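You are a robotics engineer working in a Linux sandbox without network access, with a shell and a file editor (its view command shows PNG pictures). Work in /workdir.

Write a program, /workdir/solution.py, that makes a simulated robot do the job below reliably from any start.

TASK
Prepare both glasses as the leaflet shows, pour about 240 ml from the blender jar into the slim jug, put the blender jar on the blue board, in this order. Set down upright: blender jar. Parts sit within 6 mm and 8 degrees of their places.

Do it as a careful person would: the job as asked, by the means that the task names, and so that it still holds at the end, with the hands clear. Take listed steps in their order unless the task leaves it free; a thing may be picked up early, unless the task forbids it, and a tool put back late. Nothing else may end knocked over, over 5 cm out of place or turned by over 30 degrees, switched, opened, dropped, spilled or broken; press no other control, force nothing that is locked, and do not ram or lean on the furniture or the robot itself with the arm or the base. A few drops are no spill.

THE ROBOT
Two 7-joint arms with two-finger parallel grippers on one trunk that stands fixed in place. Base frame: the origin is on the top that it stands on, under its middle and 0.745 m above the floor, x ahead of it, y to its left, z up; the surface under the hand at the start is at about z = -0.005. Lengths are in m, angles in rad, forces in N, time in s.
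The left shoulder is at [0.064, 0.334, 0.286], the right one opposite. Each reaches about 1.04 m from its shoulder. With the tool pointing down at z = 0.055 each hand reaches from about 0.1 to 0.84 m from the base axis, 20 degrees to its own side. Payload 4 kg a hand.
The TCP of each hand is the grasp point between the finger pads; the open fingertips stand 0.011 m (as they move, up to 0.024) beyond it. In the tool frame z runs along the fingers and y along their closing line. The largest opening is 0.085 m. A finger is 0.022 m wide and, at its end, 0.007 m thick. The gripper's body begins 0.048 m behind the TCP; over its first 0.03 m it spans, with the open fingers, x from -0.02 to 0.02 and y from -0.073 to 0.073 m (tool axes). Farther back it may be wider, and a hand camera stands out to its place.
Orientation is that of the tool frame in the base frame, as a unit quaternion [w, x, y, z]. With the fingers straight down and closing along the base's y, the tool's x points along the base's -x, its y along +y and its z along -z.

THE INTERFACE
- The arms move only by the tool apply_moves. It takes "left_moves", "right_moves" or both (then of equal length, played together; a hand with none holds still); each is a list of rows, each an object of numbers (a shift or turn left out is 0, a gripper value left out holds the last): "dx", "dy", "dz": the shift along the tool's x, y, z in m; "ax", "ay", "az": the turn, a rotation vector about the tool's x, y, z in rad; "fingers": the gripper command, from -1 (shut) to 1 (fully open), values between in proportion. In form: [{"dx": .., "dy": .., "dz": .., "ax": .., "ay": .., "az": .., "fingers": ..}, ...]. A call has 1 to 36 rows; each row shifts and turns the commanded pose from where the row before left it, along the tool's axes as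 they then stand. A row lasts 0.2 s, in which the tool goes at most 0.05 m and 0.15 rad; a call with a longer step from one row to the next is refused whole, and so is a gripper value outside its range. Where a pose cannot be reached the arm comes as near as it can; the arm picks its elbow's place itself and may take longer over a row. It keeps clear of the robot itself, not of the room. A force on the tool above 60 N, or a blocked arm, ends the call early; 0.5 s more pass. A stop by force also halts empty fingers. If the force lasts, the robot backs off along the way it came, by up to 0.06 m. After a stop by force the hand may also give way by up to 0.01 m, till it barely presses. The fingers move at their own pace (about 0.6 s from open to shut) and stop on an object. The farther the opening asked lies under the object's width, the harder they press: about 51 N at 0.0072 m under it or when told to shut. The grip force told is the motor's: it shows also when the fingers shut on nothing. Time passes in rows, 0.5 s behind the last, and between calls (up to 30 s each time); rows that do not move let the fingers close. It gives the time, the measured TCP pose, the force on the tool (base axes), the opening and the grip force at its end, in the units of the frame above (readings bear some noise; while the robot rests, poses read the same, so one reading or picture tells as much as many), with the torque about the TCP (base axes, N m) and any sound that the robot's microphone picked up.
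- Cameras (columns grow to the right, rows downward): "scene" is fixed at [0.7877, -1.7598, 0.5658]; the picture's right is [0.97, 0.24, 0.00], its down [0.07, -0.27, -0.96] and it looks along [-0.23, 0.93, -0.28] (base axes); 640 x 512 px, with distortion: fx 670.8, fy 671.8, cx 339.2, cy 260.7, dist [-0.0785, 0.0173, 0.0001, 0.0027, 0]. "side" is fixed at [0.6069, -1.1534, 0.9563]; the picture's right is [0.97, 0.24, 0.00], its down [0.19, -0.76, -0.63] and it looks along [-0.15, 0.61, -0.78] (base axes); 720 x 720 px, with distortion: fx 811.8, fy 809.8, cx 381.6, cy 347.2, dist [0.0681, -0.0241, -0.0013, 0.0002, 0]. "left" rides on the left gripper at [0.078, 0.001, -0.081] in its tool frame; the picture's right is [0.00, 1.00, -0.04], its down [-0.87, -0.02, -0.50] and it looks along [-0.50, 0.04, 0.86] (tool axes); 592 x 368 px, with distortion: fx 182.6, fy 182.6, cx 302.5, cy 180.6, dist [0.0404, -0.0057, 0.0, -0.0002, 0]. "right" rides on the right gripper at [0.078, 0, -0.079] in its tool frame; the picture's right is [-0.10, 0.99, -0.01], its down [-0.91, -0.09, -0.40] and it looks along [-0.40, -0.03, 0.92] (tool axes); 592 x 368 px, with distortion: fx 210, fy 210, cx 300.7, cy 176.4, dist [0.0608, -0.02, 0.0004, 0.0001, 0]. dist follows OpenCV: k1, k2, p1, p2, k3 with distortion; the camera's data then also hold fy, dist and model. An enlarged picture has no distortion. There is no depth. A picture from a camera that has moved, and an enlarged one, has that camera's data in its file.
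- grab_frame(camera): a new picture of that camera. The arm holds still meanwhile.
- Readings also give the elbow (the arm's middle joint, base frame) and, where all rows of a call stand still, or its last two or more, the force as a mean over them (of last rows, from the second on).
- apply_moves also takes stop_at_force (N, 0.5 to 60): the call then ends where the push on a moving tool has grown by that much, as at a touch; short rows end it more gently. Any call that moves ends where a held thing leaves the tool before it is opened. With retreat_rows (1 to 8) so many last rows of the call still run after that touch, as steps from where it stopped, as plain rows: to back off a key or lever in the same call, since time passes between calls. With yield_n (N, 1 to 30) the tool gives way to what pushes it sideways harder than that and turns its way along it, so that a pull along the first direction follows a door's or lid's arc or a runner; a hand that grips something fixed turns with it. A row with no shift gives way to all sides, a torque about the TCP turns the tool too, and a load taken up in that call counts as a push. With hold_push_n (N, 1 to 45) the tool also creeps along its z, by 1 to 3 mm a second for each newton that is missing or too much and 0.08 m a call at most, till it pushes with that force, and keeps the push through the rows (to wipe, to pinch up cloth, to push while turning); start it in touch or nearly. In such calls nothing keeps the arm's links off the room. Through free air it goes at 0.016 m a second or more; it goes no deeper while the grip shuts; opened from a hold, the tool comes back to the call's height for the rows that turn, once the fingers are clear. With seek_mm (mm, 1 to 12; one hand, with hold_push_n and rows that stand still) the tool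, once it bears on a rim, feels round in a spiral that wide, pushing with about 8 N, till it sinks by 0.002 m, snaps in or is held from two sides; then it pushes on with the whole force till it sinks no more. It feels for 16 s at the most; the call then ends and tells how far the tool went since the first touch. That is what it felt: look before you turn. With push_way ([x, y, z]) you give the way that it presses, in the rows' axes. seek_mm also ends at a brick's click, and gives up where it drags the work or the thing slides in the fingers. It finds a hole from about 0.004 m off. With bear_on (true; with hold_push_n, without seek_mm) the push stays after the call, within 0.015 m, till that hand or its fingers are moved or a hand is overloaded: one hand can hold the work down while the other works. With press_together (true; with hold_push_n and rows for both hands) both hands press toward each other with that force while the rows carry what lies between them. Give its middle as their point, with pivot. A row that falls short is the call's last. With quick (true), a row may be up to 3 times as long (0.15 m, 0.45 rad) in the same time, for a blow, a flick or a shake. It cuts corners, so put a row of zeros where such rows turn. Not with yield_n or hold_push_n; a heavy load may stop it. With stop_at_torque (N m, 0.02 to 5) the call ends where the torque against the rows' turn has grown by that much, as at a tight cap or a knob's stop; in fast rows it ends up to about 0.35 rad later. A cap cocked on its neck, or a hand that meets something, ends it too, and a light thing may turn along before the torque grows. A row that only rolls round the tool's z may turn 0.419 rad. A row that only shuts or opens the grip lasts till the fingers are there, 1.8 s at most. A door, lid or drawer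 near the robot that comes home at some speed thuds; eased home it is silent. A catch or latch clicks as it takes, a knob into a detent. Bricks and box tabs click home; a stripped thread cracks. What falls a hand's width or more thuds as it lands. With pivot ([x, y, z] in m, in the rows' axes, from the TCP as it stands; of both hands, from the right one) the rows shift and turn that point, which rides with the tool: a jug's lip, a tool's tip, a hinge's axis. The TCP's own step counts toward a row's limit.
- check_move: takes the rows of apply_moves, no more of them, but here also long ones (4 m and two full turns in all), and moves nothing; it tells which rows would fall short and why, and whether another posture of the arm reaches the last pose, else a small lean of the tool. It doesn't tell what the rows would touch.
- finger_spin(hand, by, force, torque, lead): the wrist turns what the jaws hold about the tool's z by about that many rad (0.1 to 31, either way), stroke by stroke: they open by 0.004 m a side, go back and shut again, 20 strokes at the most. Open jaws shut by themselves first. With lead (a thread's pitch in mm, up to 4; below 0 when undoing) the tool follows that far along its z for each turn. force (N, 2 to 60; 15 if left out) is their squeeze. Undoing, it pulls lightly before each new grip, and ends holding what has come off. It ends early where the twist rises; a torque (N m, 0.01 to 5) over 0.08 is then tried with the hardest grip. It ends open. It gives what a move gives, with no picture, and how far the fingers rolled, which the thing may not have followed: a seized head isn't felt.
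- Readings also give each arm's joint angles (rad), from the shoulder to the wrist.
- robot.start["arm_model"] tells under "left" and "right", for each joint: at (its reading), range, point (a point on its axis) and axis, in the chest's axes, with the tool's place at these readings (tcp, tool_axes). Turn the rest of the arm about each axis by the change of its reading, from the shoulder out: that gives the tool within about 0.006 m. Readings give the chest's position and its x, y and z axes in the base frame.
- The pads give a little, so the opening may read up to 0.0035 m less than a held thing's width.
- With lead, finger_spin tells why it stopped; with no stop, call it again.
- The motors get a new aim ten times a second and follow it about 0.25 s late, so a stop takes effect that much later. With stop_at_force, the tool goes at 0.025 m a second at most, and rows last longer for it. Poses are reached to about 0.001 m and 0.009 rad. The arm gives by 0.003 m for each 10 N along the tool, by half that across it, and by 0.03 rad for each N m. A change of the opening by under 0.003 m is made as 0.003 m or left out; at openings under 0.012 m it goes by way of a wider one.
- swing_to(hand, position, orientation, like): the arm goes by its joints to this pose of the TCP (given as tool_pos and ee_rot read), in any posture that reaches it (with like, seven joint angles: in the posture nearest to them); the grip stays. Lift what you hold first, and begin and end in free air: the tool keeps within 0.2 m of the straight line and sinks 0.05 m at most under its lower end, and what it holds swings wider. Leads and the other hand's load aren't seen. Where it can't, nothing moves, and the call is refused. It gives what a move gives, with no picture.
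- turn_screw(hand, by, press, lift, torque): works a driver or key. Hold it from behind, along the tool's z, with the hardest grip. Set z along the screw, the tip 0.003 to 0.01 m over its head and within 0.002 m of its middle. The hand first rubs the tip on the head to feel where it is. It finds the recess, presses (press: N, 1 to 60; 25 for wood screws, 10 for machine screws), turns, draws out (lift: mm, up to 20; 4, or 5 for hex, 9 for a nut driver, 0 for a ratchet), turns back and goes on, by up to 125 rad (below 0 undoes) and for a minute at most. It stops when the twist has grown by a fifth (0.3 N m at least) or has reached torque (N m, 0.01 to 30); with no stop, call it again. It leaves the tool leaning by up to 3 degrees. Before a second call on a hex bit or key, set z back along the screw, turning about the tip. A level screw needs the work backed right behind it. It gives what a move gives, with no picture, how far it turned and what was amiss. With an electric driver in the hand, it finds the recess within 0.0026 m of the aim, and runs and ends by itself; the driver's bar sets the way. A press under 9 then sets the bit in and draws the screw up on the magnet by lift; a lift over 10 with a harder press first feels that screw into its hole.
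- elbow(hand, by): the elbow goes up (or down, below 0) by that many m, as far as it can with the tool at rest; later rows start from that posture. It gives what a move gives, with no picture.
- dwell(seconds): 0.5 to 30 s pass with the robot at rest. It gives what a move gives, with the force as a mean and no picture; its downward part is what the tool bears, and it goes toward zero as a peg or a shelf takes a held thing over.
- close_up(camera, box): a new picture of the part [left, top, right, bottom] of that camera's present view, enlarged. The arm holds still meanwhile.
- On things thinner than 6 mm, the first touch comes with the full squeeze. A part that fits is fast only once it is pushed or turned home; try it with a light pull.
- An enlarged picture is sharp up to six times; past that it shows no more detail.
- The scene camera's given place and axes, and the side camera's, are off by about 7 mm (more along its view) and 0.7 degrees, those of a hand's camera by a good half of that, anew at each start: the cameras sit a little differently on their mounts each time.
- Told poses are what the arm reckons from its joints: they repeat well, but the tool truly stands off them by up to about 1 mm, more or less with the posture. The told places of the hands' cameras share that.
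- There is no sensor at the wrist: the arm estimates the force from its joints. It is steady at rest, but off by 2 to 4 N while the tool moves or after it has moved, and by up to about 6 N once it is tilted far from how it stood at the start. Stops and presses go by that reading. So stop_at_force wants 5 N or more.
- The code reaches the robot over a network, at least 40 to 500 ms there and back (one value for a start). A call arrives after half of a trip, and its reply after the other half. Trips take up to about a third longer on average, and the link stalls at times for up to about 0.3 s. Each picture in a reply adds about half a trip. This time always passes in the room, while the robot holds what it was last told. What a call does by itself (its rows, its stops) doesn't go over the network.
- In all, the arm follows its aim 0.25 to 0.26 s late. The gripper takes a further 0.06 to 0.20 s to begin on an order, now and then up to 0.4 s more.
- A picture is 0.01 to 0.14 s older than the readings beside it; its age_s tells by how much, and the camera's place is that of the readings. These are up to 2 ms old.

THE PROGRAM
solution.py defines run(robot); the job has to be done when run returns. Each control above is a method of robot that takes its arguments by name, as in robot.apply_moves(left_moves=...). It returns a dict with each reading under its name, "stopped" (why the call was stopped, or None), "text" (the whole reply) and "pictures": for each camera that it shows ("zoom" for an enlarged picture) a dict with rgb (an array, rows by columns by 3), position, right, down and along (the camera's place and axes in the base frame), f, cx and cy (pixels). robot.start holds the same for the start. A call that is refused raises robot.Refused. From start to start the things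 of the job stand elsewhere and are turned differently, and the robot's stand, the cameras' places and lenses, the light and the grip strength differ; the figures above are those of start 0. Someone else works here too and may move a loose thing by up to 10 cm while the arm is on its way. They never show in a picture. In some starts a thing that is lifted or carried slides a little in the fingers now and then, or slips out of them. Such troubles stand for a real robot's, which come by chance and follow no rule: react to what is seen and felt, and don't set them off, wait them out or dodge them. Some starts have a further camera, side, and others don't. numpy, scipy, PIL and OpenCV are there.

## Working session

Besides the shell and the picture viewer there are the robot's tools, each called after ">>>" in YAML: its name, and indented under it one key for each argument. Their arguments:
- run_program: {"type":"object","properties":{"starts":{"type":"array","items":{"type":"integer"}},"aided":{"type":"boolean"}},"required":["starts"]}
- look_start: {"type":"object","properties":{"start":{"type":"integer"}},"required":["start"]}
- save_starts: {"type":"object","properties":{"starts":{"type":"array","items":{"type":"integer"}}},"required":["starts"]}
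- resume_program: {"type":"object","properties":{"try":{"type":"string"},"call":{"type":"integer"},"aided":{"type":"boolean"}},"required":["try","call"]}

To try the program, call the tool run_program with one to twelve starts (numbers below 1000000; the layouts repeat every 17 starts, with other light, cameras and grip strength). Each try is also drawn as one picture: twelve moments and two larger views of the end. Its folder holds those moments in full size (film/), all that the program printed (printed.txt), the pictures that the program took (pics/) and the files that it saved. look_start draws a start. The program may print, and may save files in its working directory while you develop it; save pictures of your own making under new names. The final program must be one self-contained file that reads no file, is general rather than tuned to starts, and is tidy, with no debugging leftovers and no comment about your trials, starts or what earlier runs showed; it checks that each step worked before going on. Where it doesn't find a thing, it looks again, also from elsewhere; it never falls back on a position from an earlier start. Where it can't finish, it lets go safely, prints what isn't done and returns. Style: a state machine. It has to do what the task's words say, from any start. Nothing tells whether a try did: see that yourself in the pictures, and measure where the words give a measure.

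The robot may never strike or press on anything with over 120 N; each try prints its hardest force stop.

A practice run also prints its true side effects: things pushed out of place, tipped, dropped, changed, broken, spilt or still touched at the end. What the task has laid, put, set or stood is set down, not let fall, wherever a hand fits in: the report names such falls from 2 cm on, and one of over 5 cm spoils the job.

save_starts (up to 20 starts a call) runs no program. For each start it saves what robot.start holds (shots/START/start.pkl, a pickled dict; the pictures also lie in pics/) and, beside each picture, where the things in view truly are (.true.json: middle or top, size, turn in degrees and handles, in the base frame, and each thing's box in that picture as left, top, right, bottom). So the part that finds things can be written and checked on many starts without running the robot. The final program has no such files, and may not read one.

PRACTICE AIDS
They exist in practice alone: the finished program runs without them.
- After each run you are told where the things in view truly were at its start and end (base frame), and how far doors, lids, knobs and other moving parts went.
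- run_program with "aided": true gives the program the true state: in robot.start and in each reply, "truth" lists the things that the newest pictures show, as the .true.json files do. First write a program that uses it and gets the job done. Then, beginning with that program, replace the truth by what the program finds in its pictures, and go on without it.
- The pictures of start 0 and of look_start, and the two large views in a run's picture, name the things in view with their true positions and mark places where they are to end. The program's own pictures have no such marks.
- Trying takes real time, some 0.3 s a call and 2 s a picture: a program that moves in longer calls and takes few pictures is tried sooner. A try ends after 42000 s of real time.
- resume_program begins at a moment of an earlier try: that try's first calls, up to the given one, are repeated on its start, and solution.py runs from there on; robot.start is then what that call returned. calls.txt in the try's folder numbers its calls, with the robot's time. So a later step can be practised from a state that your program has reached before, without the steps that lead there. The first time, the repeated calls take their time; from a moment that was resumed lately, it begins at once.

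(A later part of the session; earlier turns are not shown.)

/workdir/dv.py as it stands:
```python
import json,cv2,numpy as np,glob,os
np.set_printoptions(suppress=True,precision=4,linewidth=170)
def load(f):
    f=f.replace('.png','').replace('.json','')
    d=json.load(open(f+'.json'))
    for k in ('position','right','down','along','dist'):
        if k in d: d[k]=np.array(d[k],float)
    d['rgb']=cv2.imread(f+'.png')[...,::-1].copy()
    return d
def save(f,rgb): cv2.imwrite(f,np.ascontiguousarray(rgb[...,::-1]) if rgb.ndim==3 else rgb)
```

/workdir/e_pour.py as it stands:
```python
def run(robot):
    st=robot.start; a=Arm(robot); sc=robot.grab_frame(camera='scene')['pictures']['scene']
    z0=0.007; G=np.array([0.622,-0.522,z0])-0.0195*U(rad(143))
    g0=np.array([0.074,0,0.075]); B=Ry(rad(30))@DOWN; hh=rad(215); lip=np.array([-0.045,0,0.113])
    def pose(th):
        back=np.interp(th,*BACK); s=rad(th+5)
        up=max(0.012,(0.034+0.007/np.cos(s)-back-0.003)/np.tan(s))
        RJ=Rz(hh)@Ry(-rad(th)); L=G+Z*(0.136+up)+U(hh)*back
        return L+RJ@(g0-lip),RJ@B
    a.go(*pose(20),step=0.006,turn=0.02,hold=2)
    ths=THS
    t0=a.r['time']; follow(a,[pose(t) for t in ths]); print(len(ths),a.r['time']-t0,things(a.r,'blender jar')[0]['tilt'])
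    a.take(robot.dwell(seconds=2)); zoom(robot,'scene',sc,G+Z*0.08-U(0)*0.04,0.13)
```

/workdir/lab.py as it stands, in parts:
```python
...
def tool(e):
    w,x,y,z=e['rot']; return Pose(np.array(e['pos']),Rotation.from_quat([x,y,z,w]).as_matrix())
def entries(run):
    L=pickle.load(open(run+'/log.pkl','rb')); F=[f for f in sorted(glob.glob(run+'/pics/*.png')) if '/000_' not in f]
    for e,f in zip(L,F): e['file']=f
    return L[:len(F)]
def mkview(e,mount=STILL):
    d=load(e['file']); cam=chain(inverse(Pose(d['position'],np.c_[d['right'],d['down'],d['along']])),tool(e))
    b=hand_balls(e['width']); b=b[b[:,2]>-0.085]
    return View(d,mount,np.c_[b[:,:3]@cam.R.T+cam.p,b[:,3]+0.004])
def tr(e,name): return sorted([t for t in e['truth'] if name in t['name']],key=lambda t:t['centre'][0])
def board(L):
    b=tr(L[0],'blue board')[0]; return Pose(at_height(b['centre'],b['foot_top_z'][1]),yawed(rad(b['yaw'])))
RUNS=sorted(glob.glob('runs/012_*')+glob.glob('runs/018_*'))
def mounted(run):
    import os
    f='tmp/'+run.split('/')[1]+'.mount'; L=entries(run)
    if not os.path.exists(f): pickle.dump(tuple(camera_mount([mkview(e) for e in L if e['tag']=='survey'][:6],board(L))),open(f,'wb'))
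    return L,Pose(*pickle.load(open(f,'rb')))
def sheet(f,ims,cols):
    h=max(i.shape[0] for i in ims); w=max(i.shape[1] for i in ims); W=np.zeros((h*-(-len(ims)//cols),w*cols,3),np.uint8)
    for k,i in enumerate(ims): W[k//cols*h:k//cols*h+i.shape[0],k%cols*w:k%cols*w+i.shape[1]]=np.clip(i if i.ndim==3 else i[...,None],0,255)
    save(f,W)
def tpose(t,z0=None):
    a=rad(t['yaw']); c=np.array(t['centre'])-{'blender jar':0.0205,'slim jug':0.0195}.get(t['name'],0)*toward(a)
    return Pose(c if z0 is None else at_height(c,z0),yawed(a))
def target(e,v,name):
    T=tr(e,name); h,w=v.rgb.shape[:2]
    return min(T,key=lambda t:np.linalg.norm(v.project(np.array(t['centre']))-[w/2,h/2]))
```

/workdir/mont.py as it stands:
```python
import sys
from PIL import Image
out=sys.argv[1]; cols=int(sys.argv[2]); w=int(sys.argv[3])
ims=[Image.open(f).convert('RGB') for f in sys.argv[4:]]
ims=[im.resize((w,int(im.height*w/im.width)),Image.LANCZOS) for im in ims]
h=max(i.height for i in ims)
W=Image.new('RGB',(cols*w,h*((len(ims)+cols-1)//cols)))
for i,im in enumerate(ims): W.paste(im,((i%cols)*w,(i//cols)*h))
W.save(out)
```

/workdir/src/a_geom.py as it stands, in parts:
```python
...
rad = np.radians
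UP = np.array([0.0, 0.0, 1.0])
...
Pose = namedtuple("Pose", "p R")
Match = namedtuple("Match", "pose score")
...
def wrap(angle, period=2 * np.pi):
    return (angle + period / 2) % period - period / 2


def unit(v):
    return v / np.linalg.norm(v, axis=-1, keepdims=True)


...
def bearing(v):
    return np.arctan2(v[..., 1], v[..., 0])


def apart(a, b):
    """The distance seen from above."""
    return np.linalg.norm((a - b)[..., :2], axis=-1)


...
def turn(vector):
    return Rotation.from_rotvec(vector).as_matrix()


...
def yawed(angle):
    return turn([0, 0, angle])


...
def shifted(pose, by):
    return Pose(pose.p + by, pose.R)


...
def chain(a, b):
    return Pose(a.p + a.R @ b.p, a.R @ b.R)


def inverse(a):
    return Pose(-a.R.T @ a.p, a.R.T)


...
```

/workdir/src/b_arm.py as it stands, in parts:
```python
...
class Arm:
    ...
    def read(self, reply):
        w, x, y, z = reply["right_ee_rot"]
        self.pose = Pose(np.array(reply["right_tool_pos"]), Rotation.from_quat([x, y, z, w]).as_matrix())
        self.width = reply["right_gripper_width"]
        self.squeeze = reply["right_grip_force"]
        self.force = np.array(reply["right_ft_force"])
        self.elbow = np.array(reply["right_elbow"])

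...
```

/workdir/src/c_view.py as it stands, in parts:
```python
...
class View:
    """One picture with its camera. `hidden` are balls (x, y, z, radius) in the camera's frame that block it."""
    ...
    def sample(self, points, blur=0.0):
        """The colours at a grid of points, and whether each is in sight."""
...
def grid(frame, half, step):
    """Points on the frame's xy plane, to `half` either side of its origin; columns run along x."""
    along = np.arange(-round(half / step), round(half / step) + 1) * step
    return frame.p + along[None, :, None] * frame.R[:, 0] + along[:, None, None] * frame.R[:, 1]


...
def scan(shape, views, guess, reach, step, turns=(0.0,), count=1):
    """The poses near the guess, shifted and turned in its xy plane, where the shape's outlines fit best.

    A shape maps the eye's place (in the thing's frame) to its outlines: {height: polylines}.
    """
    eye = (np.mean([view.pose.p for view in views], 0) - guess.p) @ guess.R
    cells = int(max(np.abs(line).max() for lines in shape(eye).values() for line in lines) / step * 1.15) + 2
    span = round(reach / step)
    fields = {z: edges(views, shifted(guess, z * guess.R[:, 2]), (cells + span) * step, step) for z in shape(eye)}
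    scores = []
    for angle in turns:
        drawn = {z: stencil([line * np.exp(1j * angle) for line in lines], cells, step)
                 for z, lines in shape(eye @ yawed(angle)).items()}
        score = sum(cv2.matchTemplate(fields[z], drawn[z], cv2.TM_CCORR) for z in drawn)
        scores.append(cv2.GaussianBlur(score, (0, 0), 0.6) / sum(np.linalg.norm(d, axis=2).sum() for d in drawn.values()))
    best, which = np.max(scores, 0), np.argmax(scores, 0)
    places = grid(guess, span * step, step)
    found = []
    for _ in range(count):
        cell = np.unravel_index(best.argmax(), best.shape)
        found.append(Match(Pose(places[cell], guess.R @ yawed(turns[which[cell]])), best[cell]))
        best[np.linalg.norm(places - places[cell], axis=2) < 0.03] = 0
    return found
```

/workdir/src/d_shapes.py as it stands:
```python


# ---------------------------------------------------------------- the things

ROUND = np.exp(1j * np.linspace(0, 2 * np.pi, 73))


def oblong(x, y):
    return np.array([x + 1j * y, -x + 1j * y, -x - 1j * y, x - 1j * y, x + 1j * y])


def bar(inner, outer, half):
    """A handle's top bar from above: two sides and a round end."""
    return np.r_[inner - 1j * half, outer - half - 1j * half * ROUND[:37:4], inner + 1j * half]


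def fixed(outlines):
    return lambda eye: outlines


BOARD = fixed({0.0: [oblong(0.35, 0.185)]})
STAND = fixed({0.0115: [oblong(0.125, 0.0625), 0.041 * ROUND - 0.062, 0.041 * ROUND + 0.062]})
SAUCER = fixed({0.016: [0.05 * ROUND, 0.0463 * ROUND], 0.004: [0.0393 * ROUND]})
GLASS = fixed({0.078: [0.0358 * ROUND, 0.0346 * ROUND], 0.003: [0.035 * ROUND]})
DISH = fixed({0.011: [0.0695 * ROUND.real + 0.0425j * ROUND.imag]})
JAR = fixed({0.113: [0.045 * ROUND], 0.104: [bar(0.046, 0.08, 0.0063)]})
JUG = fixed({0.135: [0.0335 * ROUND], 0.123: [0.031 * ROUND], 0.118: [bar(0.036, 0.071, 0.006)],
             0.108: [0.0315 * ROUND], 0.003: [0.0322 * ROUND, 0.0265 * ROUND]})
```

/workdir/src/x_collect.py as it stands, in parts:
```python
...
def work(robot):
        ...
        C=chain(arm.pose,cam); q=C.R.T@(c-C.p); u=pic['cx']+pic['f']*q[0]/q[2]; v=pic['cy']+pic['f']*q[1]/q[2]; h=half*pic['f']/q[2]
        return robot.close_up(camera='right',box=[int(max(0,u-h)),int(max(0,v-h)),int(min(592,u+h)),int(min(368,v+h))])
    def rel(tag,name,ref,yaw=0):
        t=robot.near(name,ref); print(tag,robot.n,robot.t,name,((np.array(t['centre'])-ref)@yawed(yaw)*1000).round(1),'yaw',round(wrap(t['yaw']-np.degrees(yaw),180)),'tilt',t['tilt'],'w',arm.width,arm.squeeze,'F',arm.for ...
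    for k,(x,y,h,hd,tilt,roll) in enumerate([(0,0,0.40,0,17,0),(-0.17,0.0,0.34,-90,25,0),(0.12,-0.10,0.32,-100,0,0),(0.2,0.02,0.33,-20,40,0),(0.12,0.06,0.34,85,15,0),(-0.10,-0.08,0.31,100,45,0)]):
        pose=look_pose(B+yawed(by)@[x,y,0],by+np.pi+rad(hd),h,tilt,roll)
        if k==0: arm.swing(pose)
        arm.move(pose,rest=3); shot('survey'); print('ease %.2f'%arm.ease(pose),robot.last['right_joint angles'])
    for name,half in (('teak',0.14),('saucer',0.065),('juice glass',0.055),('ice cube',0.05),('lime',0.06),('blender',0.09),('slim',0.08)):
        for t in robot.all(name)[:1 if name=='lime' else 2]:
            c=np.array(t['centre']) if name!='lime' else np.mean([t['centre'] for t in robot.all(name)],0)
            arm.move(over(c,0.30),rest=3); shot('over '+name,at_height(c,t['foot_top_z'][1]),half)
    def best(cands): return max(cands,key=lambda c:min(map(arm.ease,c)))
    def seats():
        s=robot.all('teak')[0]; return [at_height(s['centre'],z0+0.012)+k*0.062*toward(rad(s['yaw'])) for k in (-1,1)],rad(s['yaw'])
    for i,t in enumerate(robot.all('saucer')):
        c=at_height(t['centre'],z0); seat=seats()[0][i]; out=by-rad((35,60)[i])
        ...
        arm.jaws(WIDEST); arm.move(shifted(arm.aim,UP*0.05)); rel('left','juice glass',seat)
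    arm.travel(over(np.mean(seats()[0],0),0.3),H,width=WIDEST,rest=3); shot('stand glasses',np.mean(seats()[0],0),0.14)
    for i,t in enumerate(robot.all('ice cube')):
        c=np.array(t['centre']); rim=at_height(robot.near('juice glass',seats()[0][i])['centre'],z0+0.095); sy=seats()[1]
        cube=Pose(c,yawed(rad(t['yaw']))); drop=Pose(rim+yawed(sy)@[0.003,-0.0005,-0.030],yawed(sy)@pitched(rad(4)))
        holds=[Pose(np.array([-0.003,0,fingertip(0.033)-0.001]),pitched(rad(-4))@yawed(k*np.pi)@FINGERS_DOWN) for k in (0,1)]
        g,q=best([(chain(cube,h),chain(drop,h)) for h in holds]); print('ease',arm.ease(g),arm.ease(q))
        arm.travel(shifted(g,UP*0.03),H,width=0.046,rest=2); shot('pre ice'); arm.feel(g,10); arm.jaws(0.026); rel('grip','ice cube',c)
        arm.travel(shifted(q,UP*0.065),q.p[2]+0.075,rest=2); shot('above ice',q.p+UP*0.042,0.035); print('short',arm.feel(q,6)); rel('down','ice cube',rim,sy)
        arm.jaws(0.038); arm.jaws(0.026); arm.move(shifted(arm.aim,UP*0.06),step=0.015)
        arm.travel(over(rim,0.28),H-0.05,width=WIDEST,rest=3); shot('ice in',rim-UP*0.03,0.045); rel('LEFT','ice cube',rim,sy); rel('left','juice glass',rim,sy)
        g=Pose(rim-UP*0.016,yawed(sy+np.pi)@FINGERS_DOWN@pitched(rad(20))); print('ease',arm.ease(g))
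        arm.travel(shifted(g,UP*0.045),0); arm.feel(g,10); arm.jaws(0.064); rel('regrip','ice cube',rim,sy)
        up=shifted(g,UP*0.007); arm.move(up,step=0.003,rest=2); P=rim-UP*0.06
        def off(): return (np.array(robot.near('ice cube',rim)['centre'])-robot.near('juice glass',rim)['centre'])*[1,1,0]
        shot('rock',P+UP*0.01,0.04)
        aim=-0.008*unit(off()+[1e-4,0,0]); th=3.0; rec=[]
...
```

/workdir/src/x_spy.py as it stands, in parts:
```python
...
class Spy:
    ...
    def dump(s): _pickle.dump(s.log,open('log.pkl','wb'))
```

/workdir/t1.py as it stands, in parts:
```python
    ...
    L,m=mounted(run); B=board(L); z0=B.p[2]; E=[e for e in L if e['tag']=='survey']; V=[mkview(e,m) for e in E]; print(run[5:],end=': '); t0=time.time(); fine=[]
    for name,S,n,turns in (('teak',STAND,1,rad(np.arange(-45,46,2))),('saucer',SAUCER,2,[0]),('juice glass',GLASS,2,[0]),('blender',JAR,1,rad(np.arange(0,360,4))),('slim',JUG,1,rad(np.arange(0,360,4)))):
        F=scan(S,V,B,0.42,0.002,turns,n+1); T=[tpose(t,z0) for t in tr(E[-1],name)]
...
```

View /workdir/tmp/a.png

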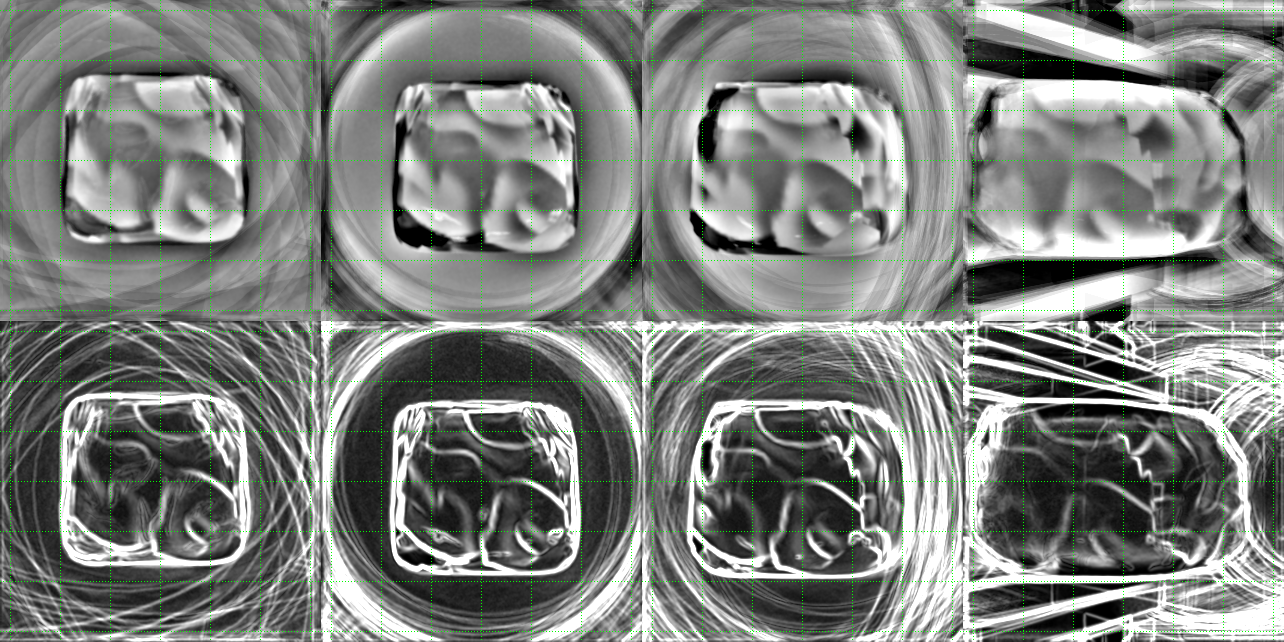

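```bash
cd /workdir && python3 - <<'E'
s=open('src/c_view.py').read()
a=s.index("    best, which = np.max(scores, 0)")
s=s[:a]+'''    scores, places = np.array(scores), grid(guess, span * step, step)
    found = []
    for _ in range(count):
        best, row, column = np.unravel_index(scores.argmax(), scores.shape)
        away, askew = np.linalg.norm(places - places[row, column], axis=2), wrap(np.array(turns) - turns[best])
        crest = np.maximum(scores[:, away < 4 * step] - 0.85 * scores.max(), 1e-12) * (np.abs(askew) < 0.3)[:, None]
        place = np.average(places[away < 4 * step], 0, crest.sum(0))
        found.append(Match(Pose(place, guess.R @ yawed(turns[best] + np.average(askew, 0, crest.sum(1)))), scores.max()))
        scores[:, away < 0.03] = 0
    return found
'''
open('src/c_view.py','w').write(s)
s=open('src/d_shapes.py').read()
s=s.replace("oblong(0.125, 0.0625)","oblong(0.122, 0.062)")
s+='''
ICE_RIDGES = [np.array(ridge) / 1000 for ridge in (
    (-3.6 + 14.2j, -2.1 + 10.6j, 1.9 + 8.7j, 6.6 + 8.7j), (2.8 + 1.9j, 7.5 + 0.9j, 11.9 - 1.7j, 14.7 - 4.9j),
    (1.9 - 1.3j, 0.6 - 6j, -0.4 - 9.8j, -0.6 - 13.2j), (-10.8 + 7.9j, -4.7 + 7.4j, -1.3 + 5.3j, 2.3j),
    (5.8 - 7j, 6.6 - 9.8j, 9.4 - 11.5j))]


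def ice_cube(eye, half=(0.0179, 0.0165, 0.0148), n=7):
    """A rounded cube's outline as the eye sees it, and the ridges on its top that tell which way round it lies."""
    ways = np.array([way for way in product(np.linspace(-1, 1, 9), repeat=3) if max(map(abs, way)) == 1])
    skin = ways / np.linalg.norm(ways, n, axis=1, keepdims=True) * half
    shadow = (skin + (skin - eye) * skin[:, 2:] / (eye[2] - skin[:, 2:]))[:, :2]
    hull = cv2.convexHull(np.float32(shadow * 1000))[:, 0] @ [0.001, 0.001j]
    return {0.0: [np.r_[hull, hull[0]]], 0.014: ICE_RIDGES}
'''
open('src/d_shapes.py','w').write(s)
E
cat > t2.py <<'E'
exec(open('lab.py').read())
from collections import defaultdict
R=defaultdict(list); t0=time.time()
for run in RUNS:
    L,m=mounted(run); B=board(L)
    for e in L:
        if e['tag']=='over ice cube' or ('018' in run and e['tag'] in ('ice in','rock','pre ice','above ice')):
            v=mkview(e,m); t=target(e,v,'ice cube') if e['tag']!='pre ice' else min(tr(e,'ice cube'),key=lambda t:np.linalg.norm(np.subtract(t['centre'],e['pos']))); P=tpose(t)
            rival=0
            if e['tag'] in ('over ice cube','ice in'):
                f=scan(ice_cube,[v],P,0.02,0.001,rad(np.arange(0,90,5)))[0]
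                F=sorted([scan(ice_cube,[v],chain(f.pose,Pose(np.zeros(3),yawed(k*np.pi/2))),0.003,0.0005,rad(np.arange(-6,6.1,1.5)))[0] for k in range(4)],key=lambda f:-f.score); f=F[0]; rival=F[1].score
            else: f=scan(ice_cube,[v],P,0.016,0.0007,rad(np.arange(-8,8.1,2)))[0]
            d=chain(inverse(P),f.pose); R[e['tag']].append([*d.p[:2]*1000,np.degrees(bearing(d.R[:,0])),f.score,f.score-rival])
    E=[e for e in L if e['tag']=='survey']; V=[mkview(e,m) for e in E]; T=[tpose(t) for t in tr(E[-1],'ice cube')]
    F=scan(lambda eye:{0.01:ice_cube(UP*9)[0.0]},V,shifted(B,UP*0.019),0.42,0.002,rad(np.arange(0,90,10)),5)
    D=scan(DISH,V,B,0.42,0.002,rad(np.arange(0,180,6)),2); d=tr(E[-1],'dish')
    print(run[5:],*['%.2f(%.0f)'%(f.score,1000*min(apart(f.pose.p,t.p) for t in T)) for f in F],'dish',*['%.2f(%.0f)'%(f.score,1000*apart(f.pose.p,np.array(d[0]['centre']))) for f in D])
for k,a in R.items():
    a=np.array(a); print(k,len(a),'mean',a.mean(0).round(2),'min',a.min(0).round(2),'max',a.max(0).round(2))
print(time.time()-t0)
E
python3 t2.py
```

```text
012_start1 0.66(401) 0.63(657) 0.62(470) 0.62(538) 0.62(480) dish 1.28(3) 0.74(219)
012_start11 0.95(495) 0.77(435) 0.76(563) 0.76(466) 0.75(429) dish 1.42(2) 0.75(135)
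012_start5 0.77(457) 0.77(494) 0.64(3) 0.64(393) 0.63(374) dish 1.35(2) 0.73(228)
012_start9 0.99(488) 0.88(534) 0.85(422) 0.82(514) 0.80(470) dish 1.43(2) 0.87(150)
018_start0 0.88(525) 0.81(528) 0.78(446) 0.76(511) 0.67(480) dish 1.43(2) 0.73(130)
018_start13 0.88(555) 0.86(489) 0.81(464) 0.74(404) 0.71(535) dish 1.46(2) 0.74(161)
018_start22 0.81(496) 0.77(459) 0.72(442) 0.68(550) 0.65(375) dish 1.35(1) 0.70(151)
018_start3 0.73(501) 0.70(446) 0.66(522) 0.64(476) 0.61(382) dish 1.42(3) 0.71(150)
018_start7 0.69(454) 0.64(506) 0.61(438) 0.59(458) 0.58(541) dish 1.30(3) 0.72(308)
over ice cube 18 mean [-0.41 -0.3   0.28  0.94  0.21] min [-1.66 -1.6  -0.67  0.72  0.12] max [0.68 1.23 2.04 1.1  0.28]
pre ice 10 mean [-0.23 -0.95 -1.47  0.85  0.85] min [-1.71 -2.69 -6.7   0.4   0.4 ] max [ 1.15 -0.01  0.52  1.09  1.09]
above ice 10 mean [-0.01 -0.78  0.28  0.44  0.44] min [-1.53 -1.95 -2.57  0.36  0.36] max [1.69 0.3  3.7  0.51 0.51]
ice in 18 mean [-0.38 -0.65 -0.25  0.93  0.24] min [-1.47 -1.65 -0.76  0.81  0.18] max [0.26 0.86 0.49 1.19 0.29]
rock 27 mean [ 0.09 -1.02 -0.67  0.94  0.94] min [-1.35 -2.41 -2.38  0.76  0.76] max [1.08 0.18 1.7  1.14 1.14]
18.601804971694946
```

```bash
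cd /workdir && python3 - <<'E'
exec(open('lab.py').read())
for run in ('runs/018_start0','runs/018_start22','runs/012_start5'):
  for e in entries(run):
    if e['tag'].split()[0] in ('held','above'):
        name={'lime':'lime','ice':'ice cube','saucer':'saucer','glass':'juice glass'}[e['tag'].split()[1]]
        t=min(tr(e,name),key=lambda t:np.linalg.norm(np.subtract(t['centre'],e['pos']))); d=chain(inverse(tool(e)),tpose(t)); print(run[9:],e['tag'],(d.p*1000).round(1),t['tilt'],end=' | ')
  print()
ims=[]
def green(rgb):
    r,g,b=cv2.split(rgb.astype(np.float32)); return np.clip(((g-b)/(g+12)-0.3)/0.2,0,1)*np.clip((g/(r+1)-0.85)/0.15,0,1)
for run in [RUNS[i] for i in (0,1,3,5,8)]:
    L,m=mounted(run); E=[e for e in L if e['tag']=='survey']; c=np.mean([t['centre'] for t in tr(E[0],'lime')],0)
    for e in (E[0],E[4],[e for e in L if e['tag']=='over lime'][0]):
        v=mkview(e,m); z=unit(c-v.pose.p); x=unit(np.cross(z,np.cross(board(L).R[:,1],z))); rgb,_=v.sample(grid(Pose(c,np.c_[x,np.cross(z,x),z]),0.06,0.0005)); rgb=rgb[50:-50]; ims+=[rgb,green(rgb)*255]
sheet('tmp/a.png',ims,6)
E
python3 mont.py tmp/b.png 4 360 runs/002_start0/pics/00[3-6]_zoom.png; python3 mont.py tmp/a.png 1 1440 tmp/a.png tmp/b.png
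```

```text
start0 held saucer [ -0.  -32.9  50.5] 1 | start0 above saucer [ -0.1 -33.3  51.5] 1 | start0 held saucer [  0.5 -33.1  46.7] 1 | start0 above saucer [  0.1 -32.9  47.1] 1 | start0 held glass [ 1.5 -0.4 20.6] 0 | start0 held glass [-3.3  0.2 20.4] 0 | start0 above ice [ 0.7 -0.7 22.8] 4 | start0 above ice [-0.5 -0.3 26.8] 3 | start0 held lime [-1.7 -0.4 30.4] 0 | start0 above lime [-1.3  0.3 30.7] 0 | start0 held lime [ 0.4  0.3 31.8] 0 | start0 above lime [ 0.3 -0.3 30.6] 0 | 
start22 held saucer [ -0.2 -32.6  49.6] 1 | start22 above saucer [  0.4 -33.3  49.5] 1 | start22 held saucer [ -0.1 -32.7  50.1] 1 | start22 above saucer [ -0.6 -32.6  50. ] 1 | start22 held glass [-0.2  0.4 20.4] 0 | start22 held glass [-4.7 -0.  19.6] 0 | start22 above ice [-3.8 -0.6 24. ] 2 | start22 above ice [-3.2 -0.3 27.1] 0 | 
start5 held saucer [ -0.1 -32.3  46.7] 1 | start5 above saucer [  0.4 -32.3  46.4] 2 | start5 held saucer [ -0.3 -32.3  45.7] 1 | start5 above saucer [ -0.8 -32.4  45.7] 1 | start5 held glass [-0.2  0.5 20. ] 0 | start5 held glass [-4.9  0.3 19.7] 0 | start5 held ice [ 1.7  0.3 23.6] 0 | start5 above ice [ 2.   0.3 23.7] 0 | 
```

View /workdir/tmp/a.png

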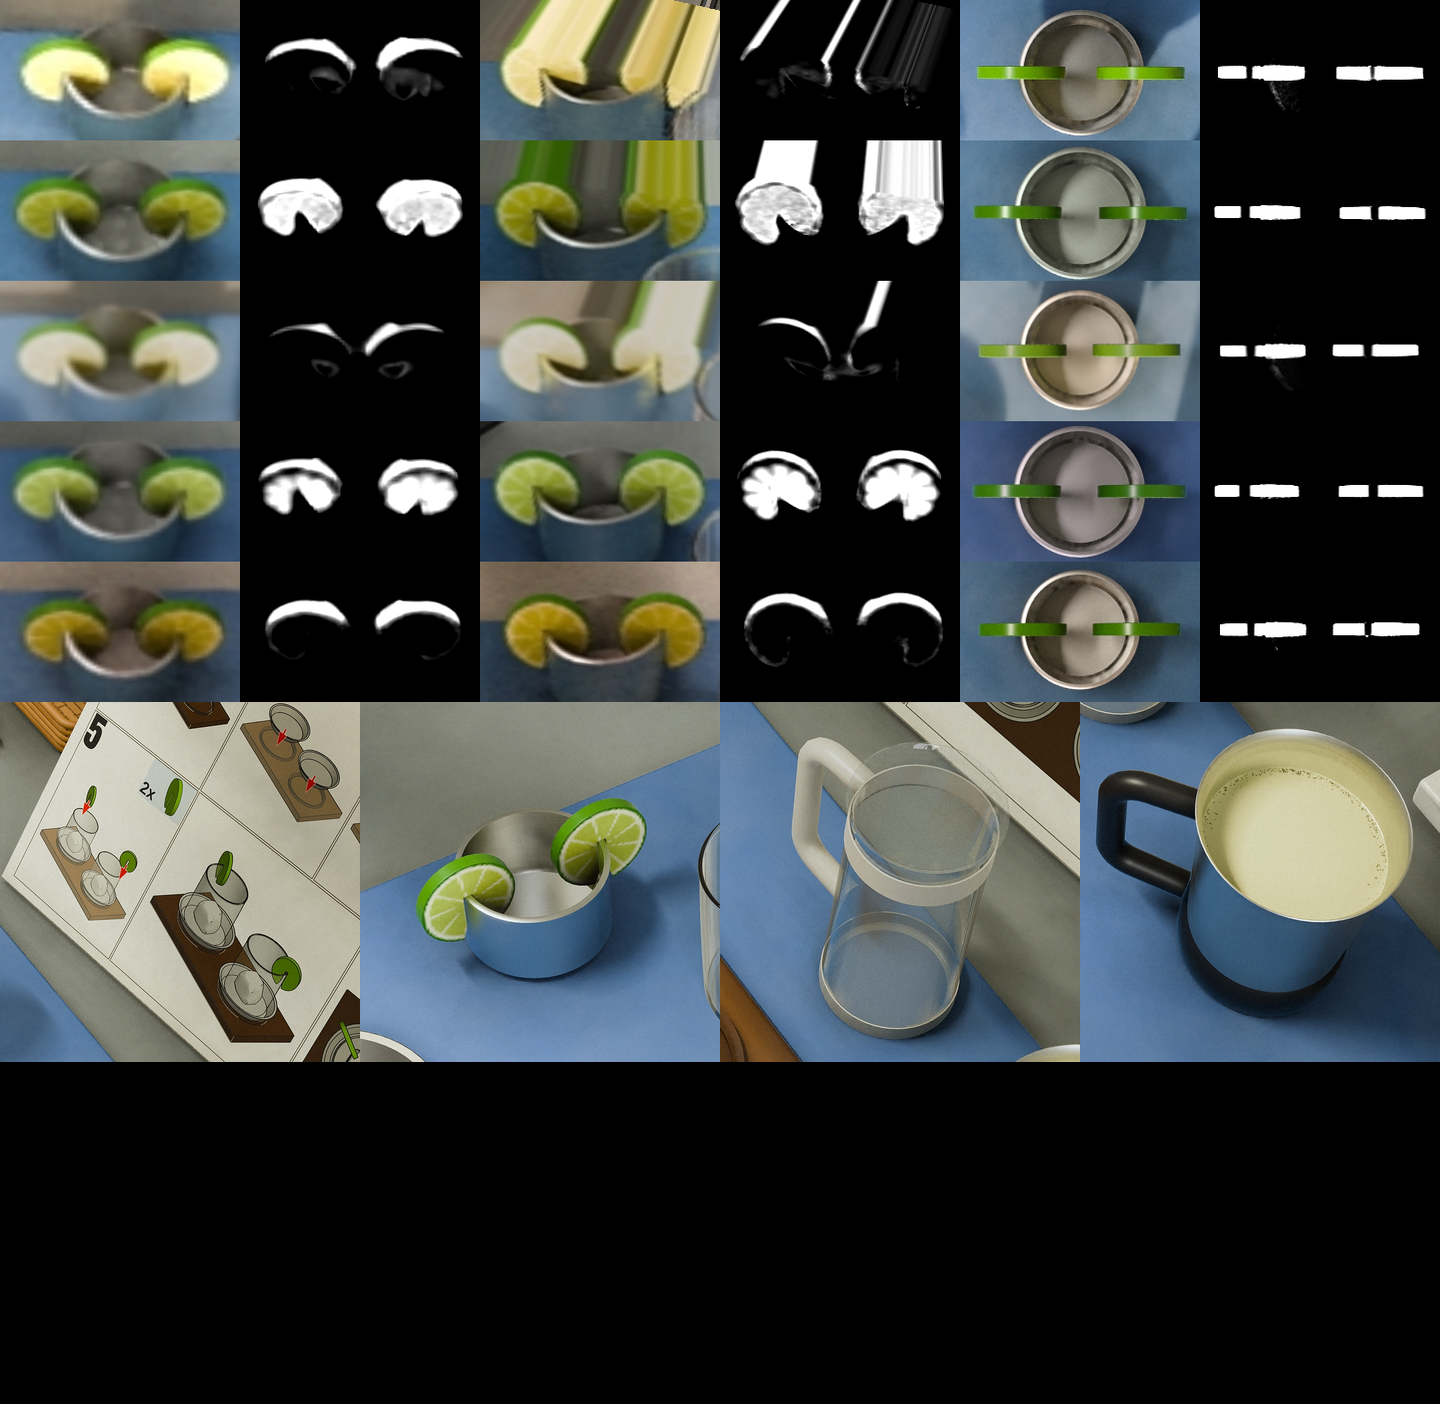

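```bash
cd /workdir
python3 - <<'E'
exec(open('lab.py').read())
import json
ims=[]; TT={}
for d in sorted(glob.glob('shots/*'),key=lambda d:int(d.split('/')[1])):
    n=int(d.split('/')[1]); T=TT.setdefault(n%17,{})
    for f in glob.glob(d+'/pics/*.true.json'):
        j=json.load(open(f)); j=j if isinstance(j,list) else j.get('things',j)
        for t in j:
            if 'size' in t and (n<17 or t['name'] not in [k[0] for k in T]): T[(t['name'],round(t['centre'][0],2),round(t['centre'][1],2))]=t
pickle.dump({k:list(v.values()) for k,v in TT.items()},open('tmp/truths.pkl','wb'))
for n in range(17):
    T=list(TT[n].values()); l=[t for t in T if 'leaflet' in t['name']]; b=[t for t in T if t['name']=='blue board'][0]; B=tpose(b,b['foot_top_z'][1])
    o=lambda name:(lambda d:'(%.0f,%.0f,%.0f)'%(*d.p[:2]*1000,np.degrees(bearing(d.R[:,0]))))(chain(inverse(B),tpose([t for t in T if name in t['name']][0])))
    print(n,l and (o('juice leaflet'),l[0]['size']),'jar',o('blender'),'jug',o('slim'),'stand',o('teak'))
    S=pickle.load(open(f'shots/{n}/start.pkl','rb')); P=tpose([t for t in l if 'juice' in t['name']][0]); P=Pose(P.p,P.R@turn([rad(65),0,0])); P=shifted(P,P.R@[0.09,-0.07,0.03])
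    v=max([View(S['pictures'][c]) for c in ('scene','side')],key=lambda v:v.focal[0]/np.linalg.norm(v.pose.p-P.p)*abs(unit(v.pose.p-P.p)@P.R[:,2])*v.sample(grid(P,0.1,0.01))[1].mean())
    ims.append(v.sample(grid(P,0.125,0.001))[0][::-1][30:-30])
sheet('tmp/a.png',ims,6)
E
grep -n "" e_pour.py | head -40 | cut -c1-200
```

```text
0 ('(-115,335,8)', [0.42, 0.193, 0.265]) jar (227,117,-142) jug (75,145,-171) stand (-0,20,-0)
1 [] jar (231,102,130) jug (75,140,-164) stand (16,28,-6)
1:def run(robot):
2:    st=robot.start; a=Arm(robot); sc=robot.grab_frame(camera='scene')['pictures']['scene']
3:    z0=0.007; G=np.array([0.622,-0.522,z0])-0.0195*U(rad(143))
4:    g0=np.array([0.074,0,0.075]); B=Ry(rad(30))@DOWN; hh=rad(215); lip=np.array([-0.045,0,0.113])
5:    def pose(th):
6:        back=np.interp(th,*BACK); s=rad(th+5)
7:        up=max(0.012,(0.034+0.007/np.cos(s)-back-0.003)/np.tan(s))
8:        RJ=Rz(hh)@Ry(-rad(th)); L=G+Z*(0.136+up)+U(hh)*back
9:        return L+RJ@(g0-lip),RJ@B
10:    a.go(*pose(20),step=0.006,turn=0.02,hold=2)
11:    ths=THS
12:    t0=a.r['time']; follow(a,[pose(t) for t in ths]); print(len(ths),a.r['time']-t0,things(a.r,'blender jar')[0]['tilt'])
13:    a.take(robot.dwell(seconds=2)); zoom(robot,'scene',sc,G+Z*0.08-U(0)*0.04,0.13)Traceback (most recent call last):
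  File "<stdin>", line 15, in <module>
IndexError: list index out of range
```

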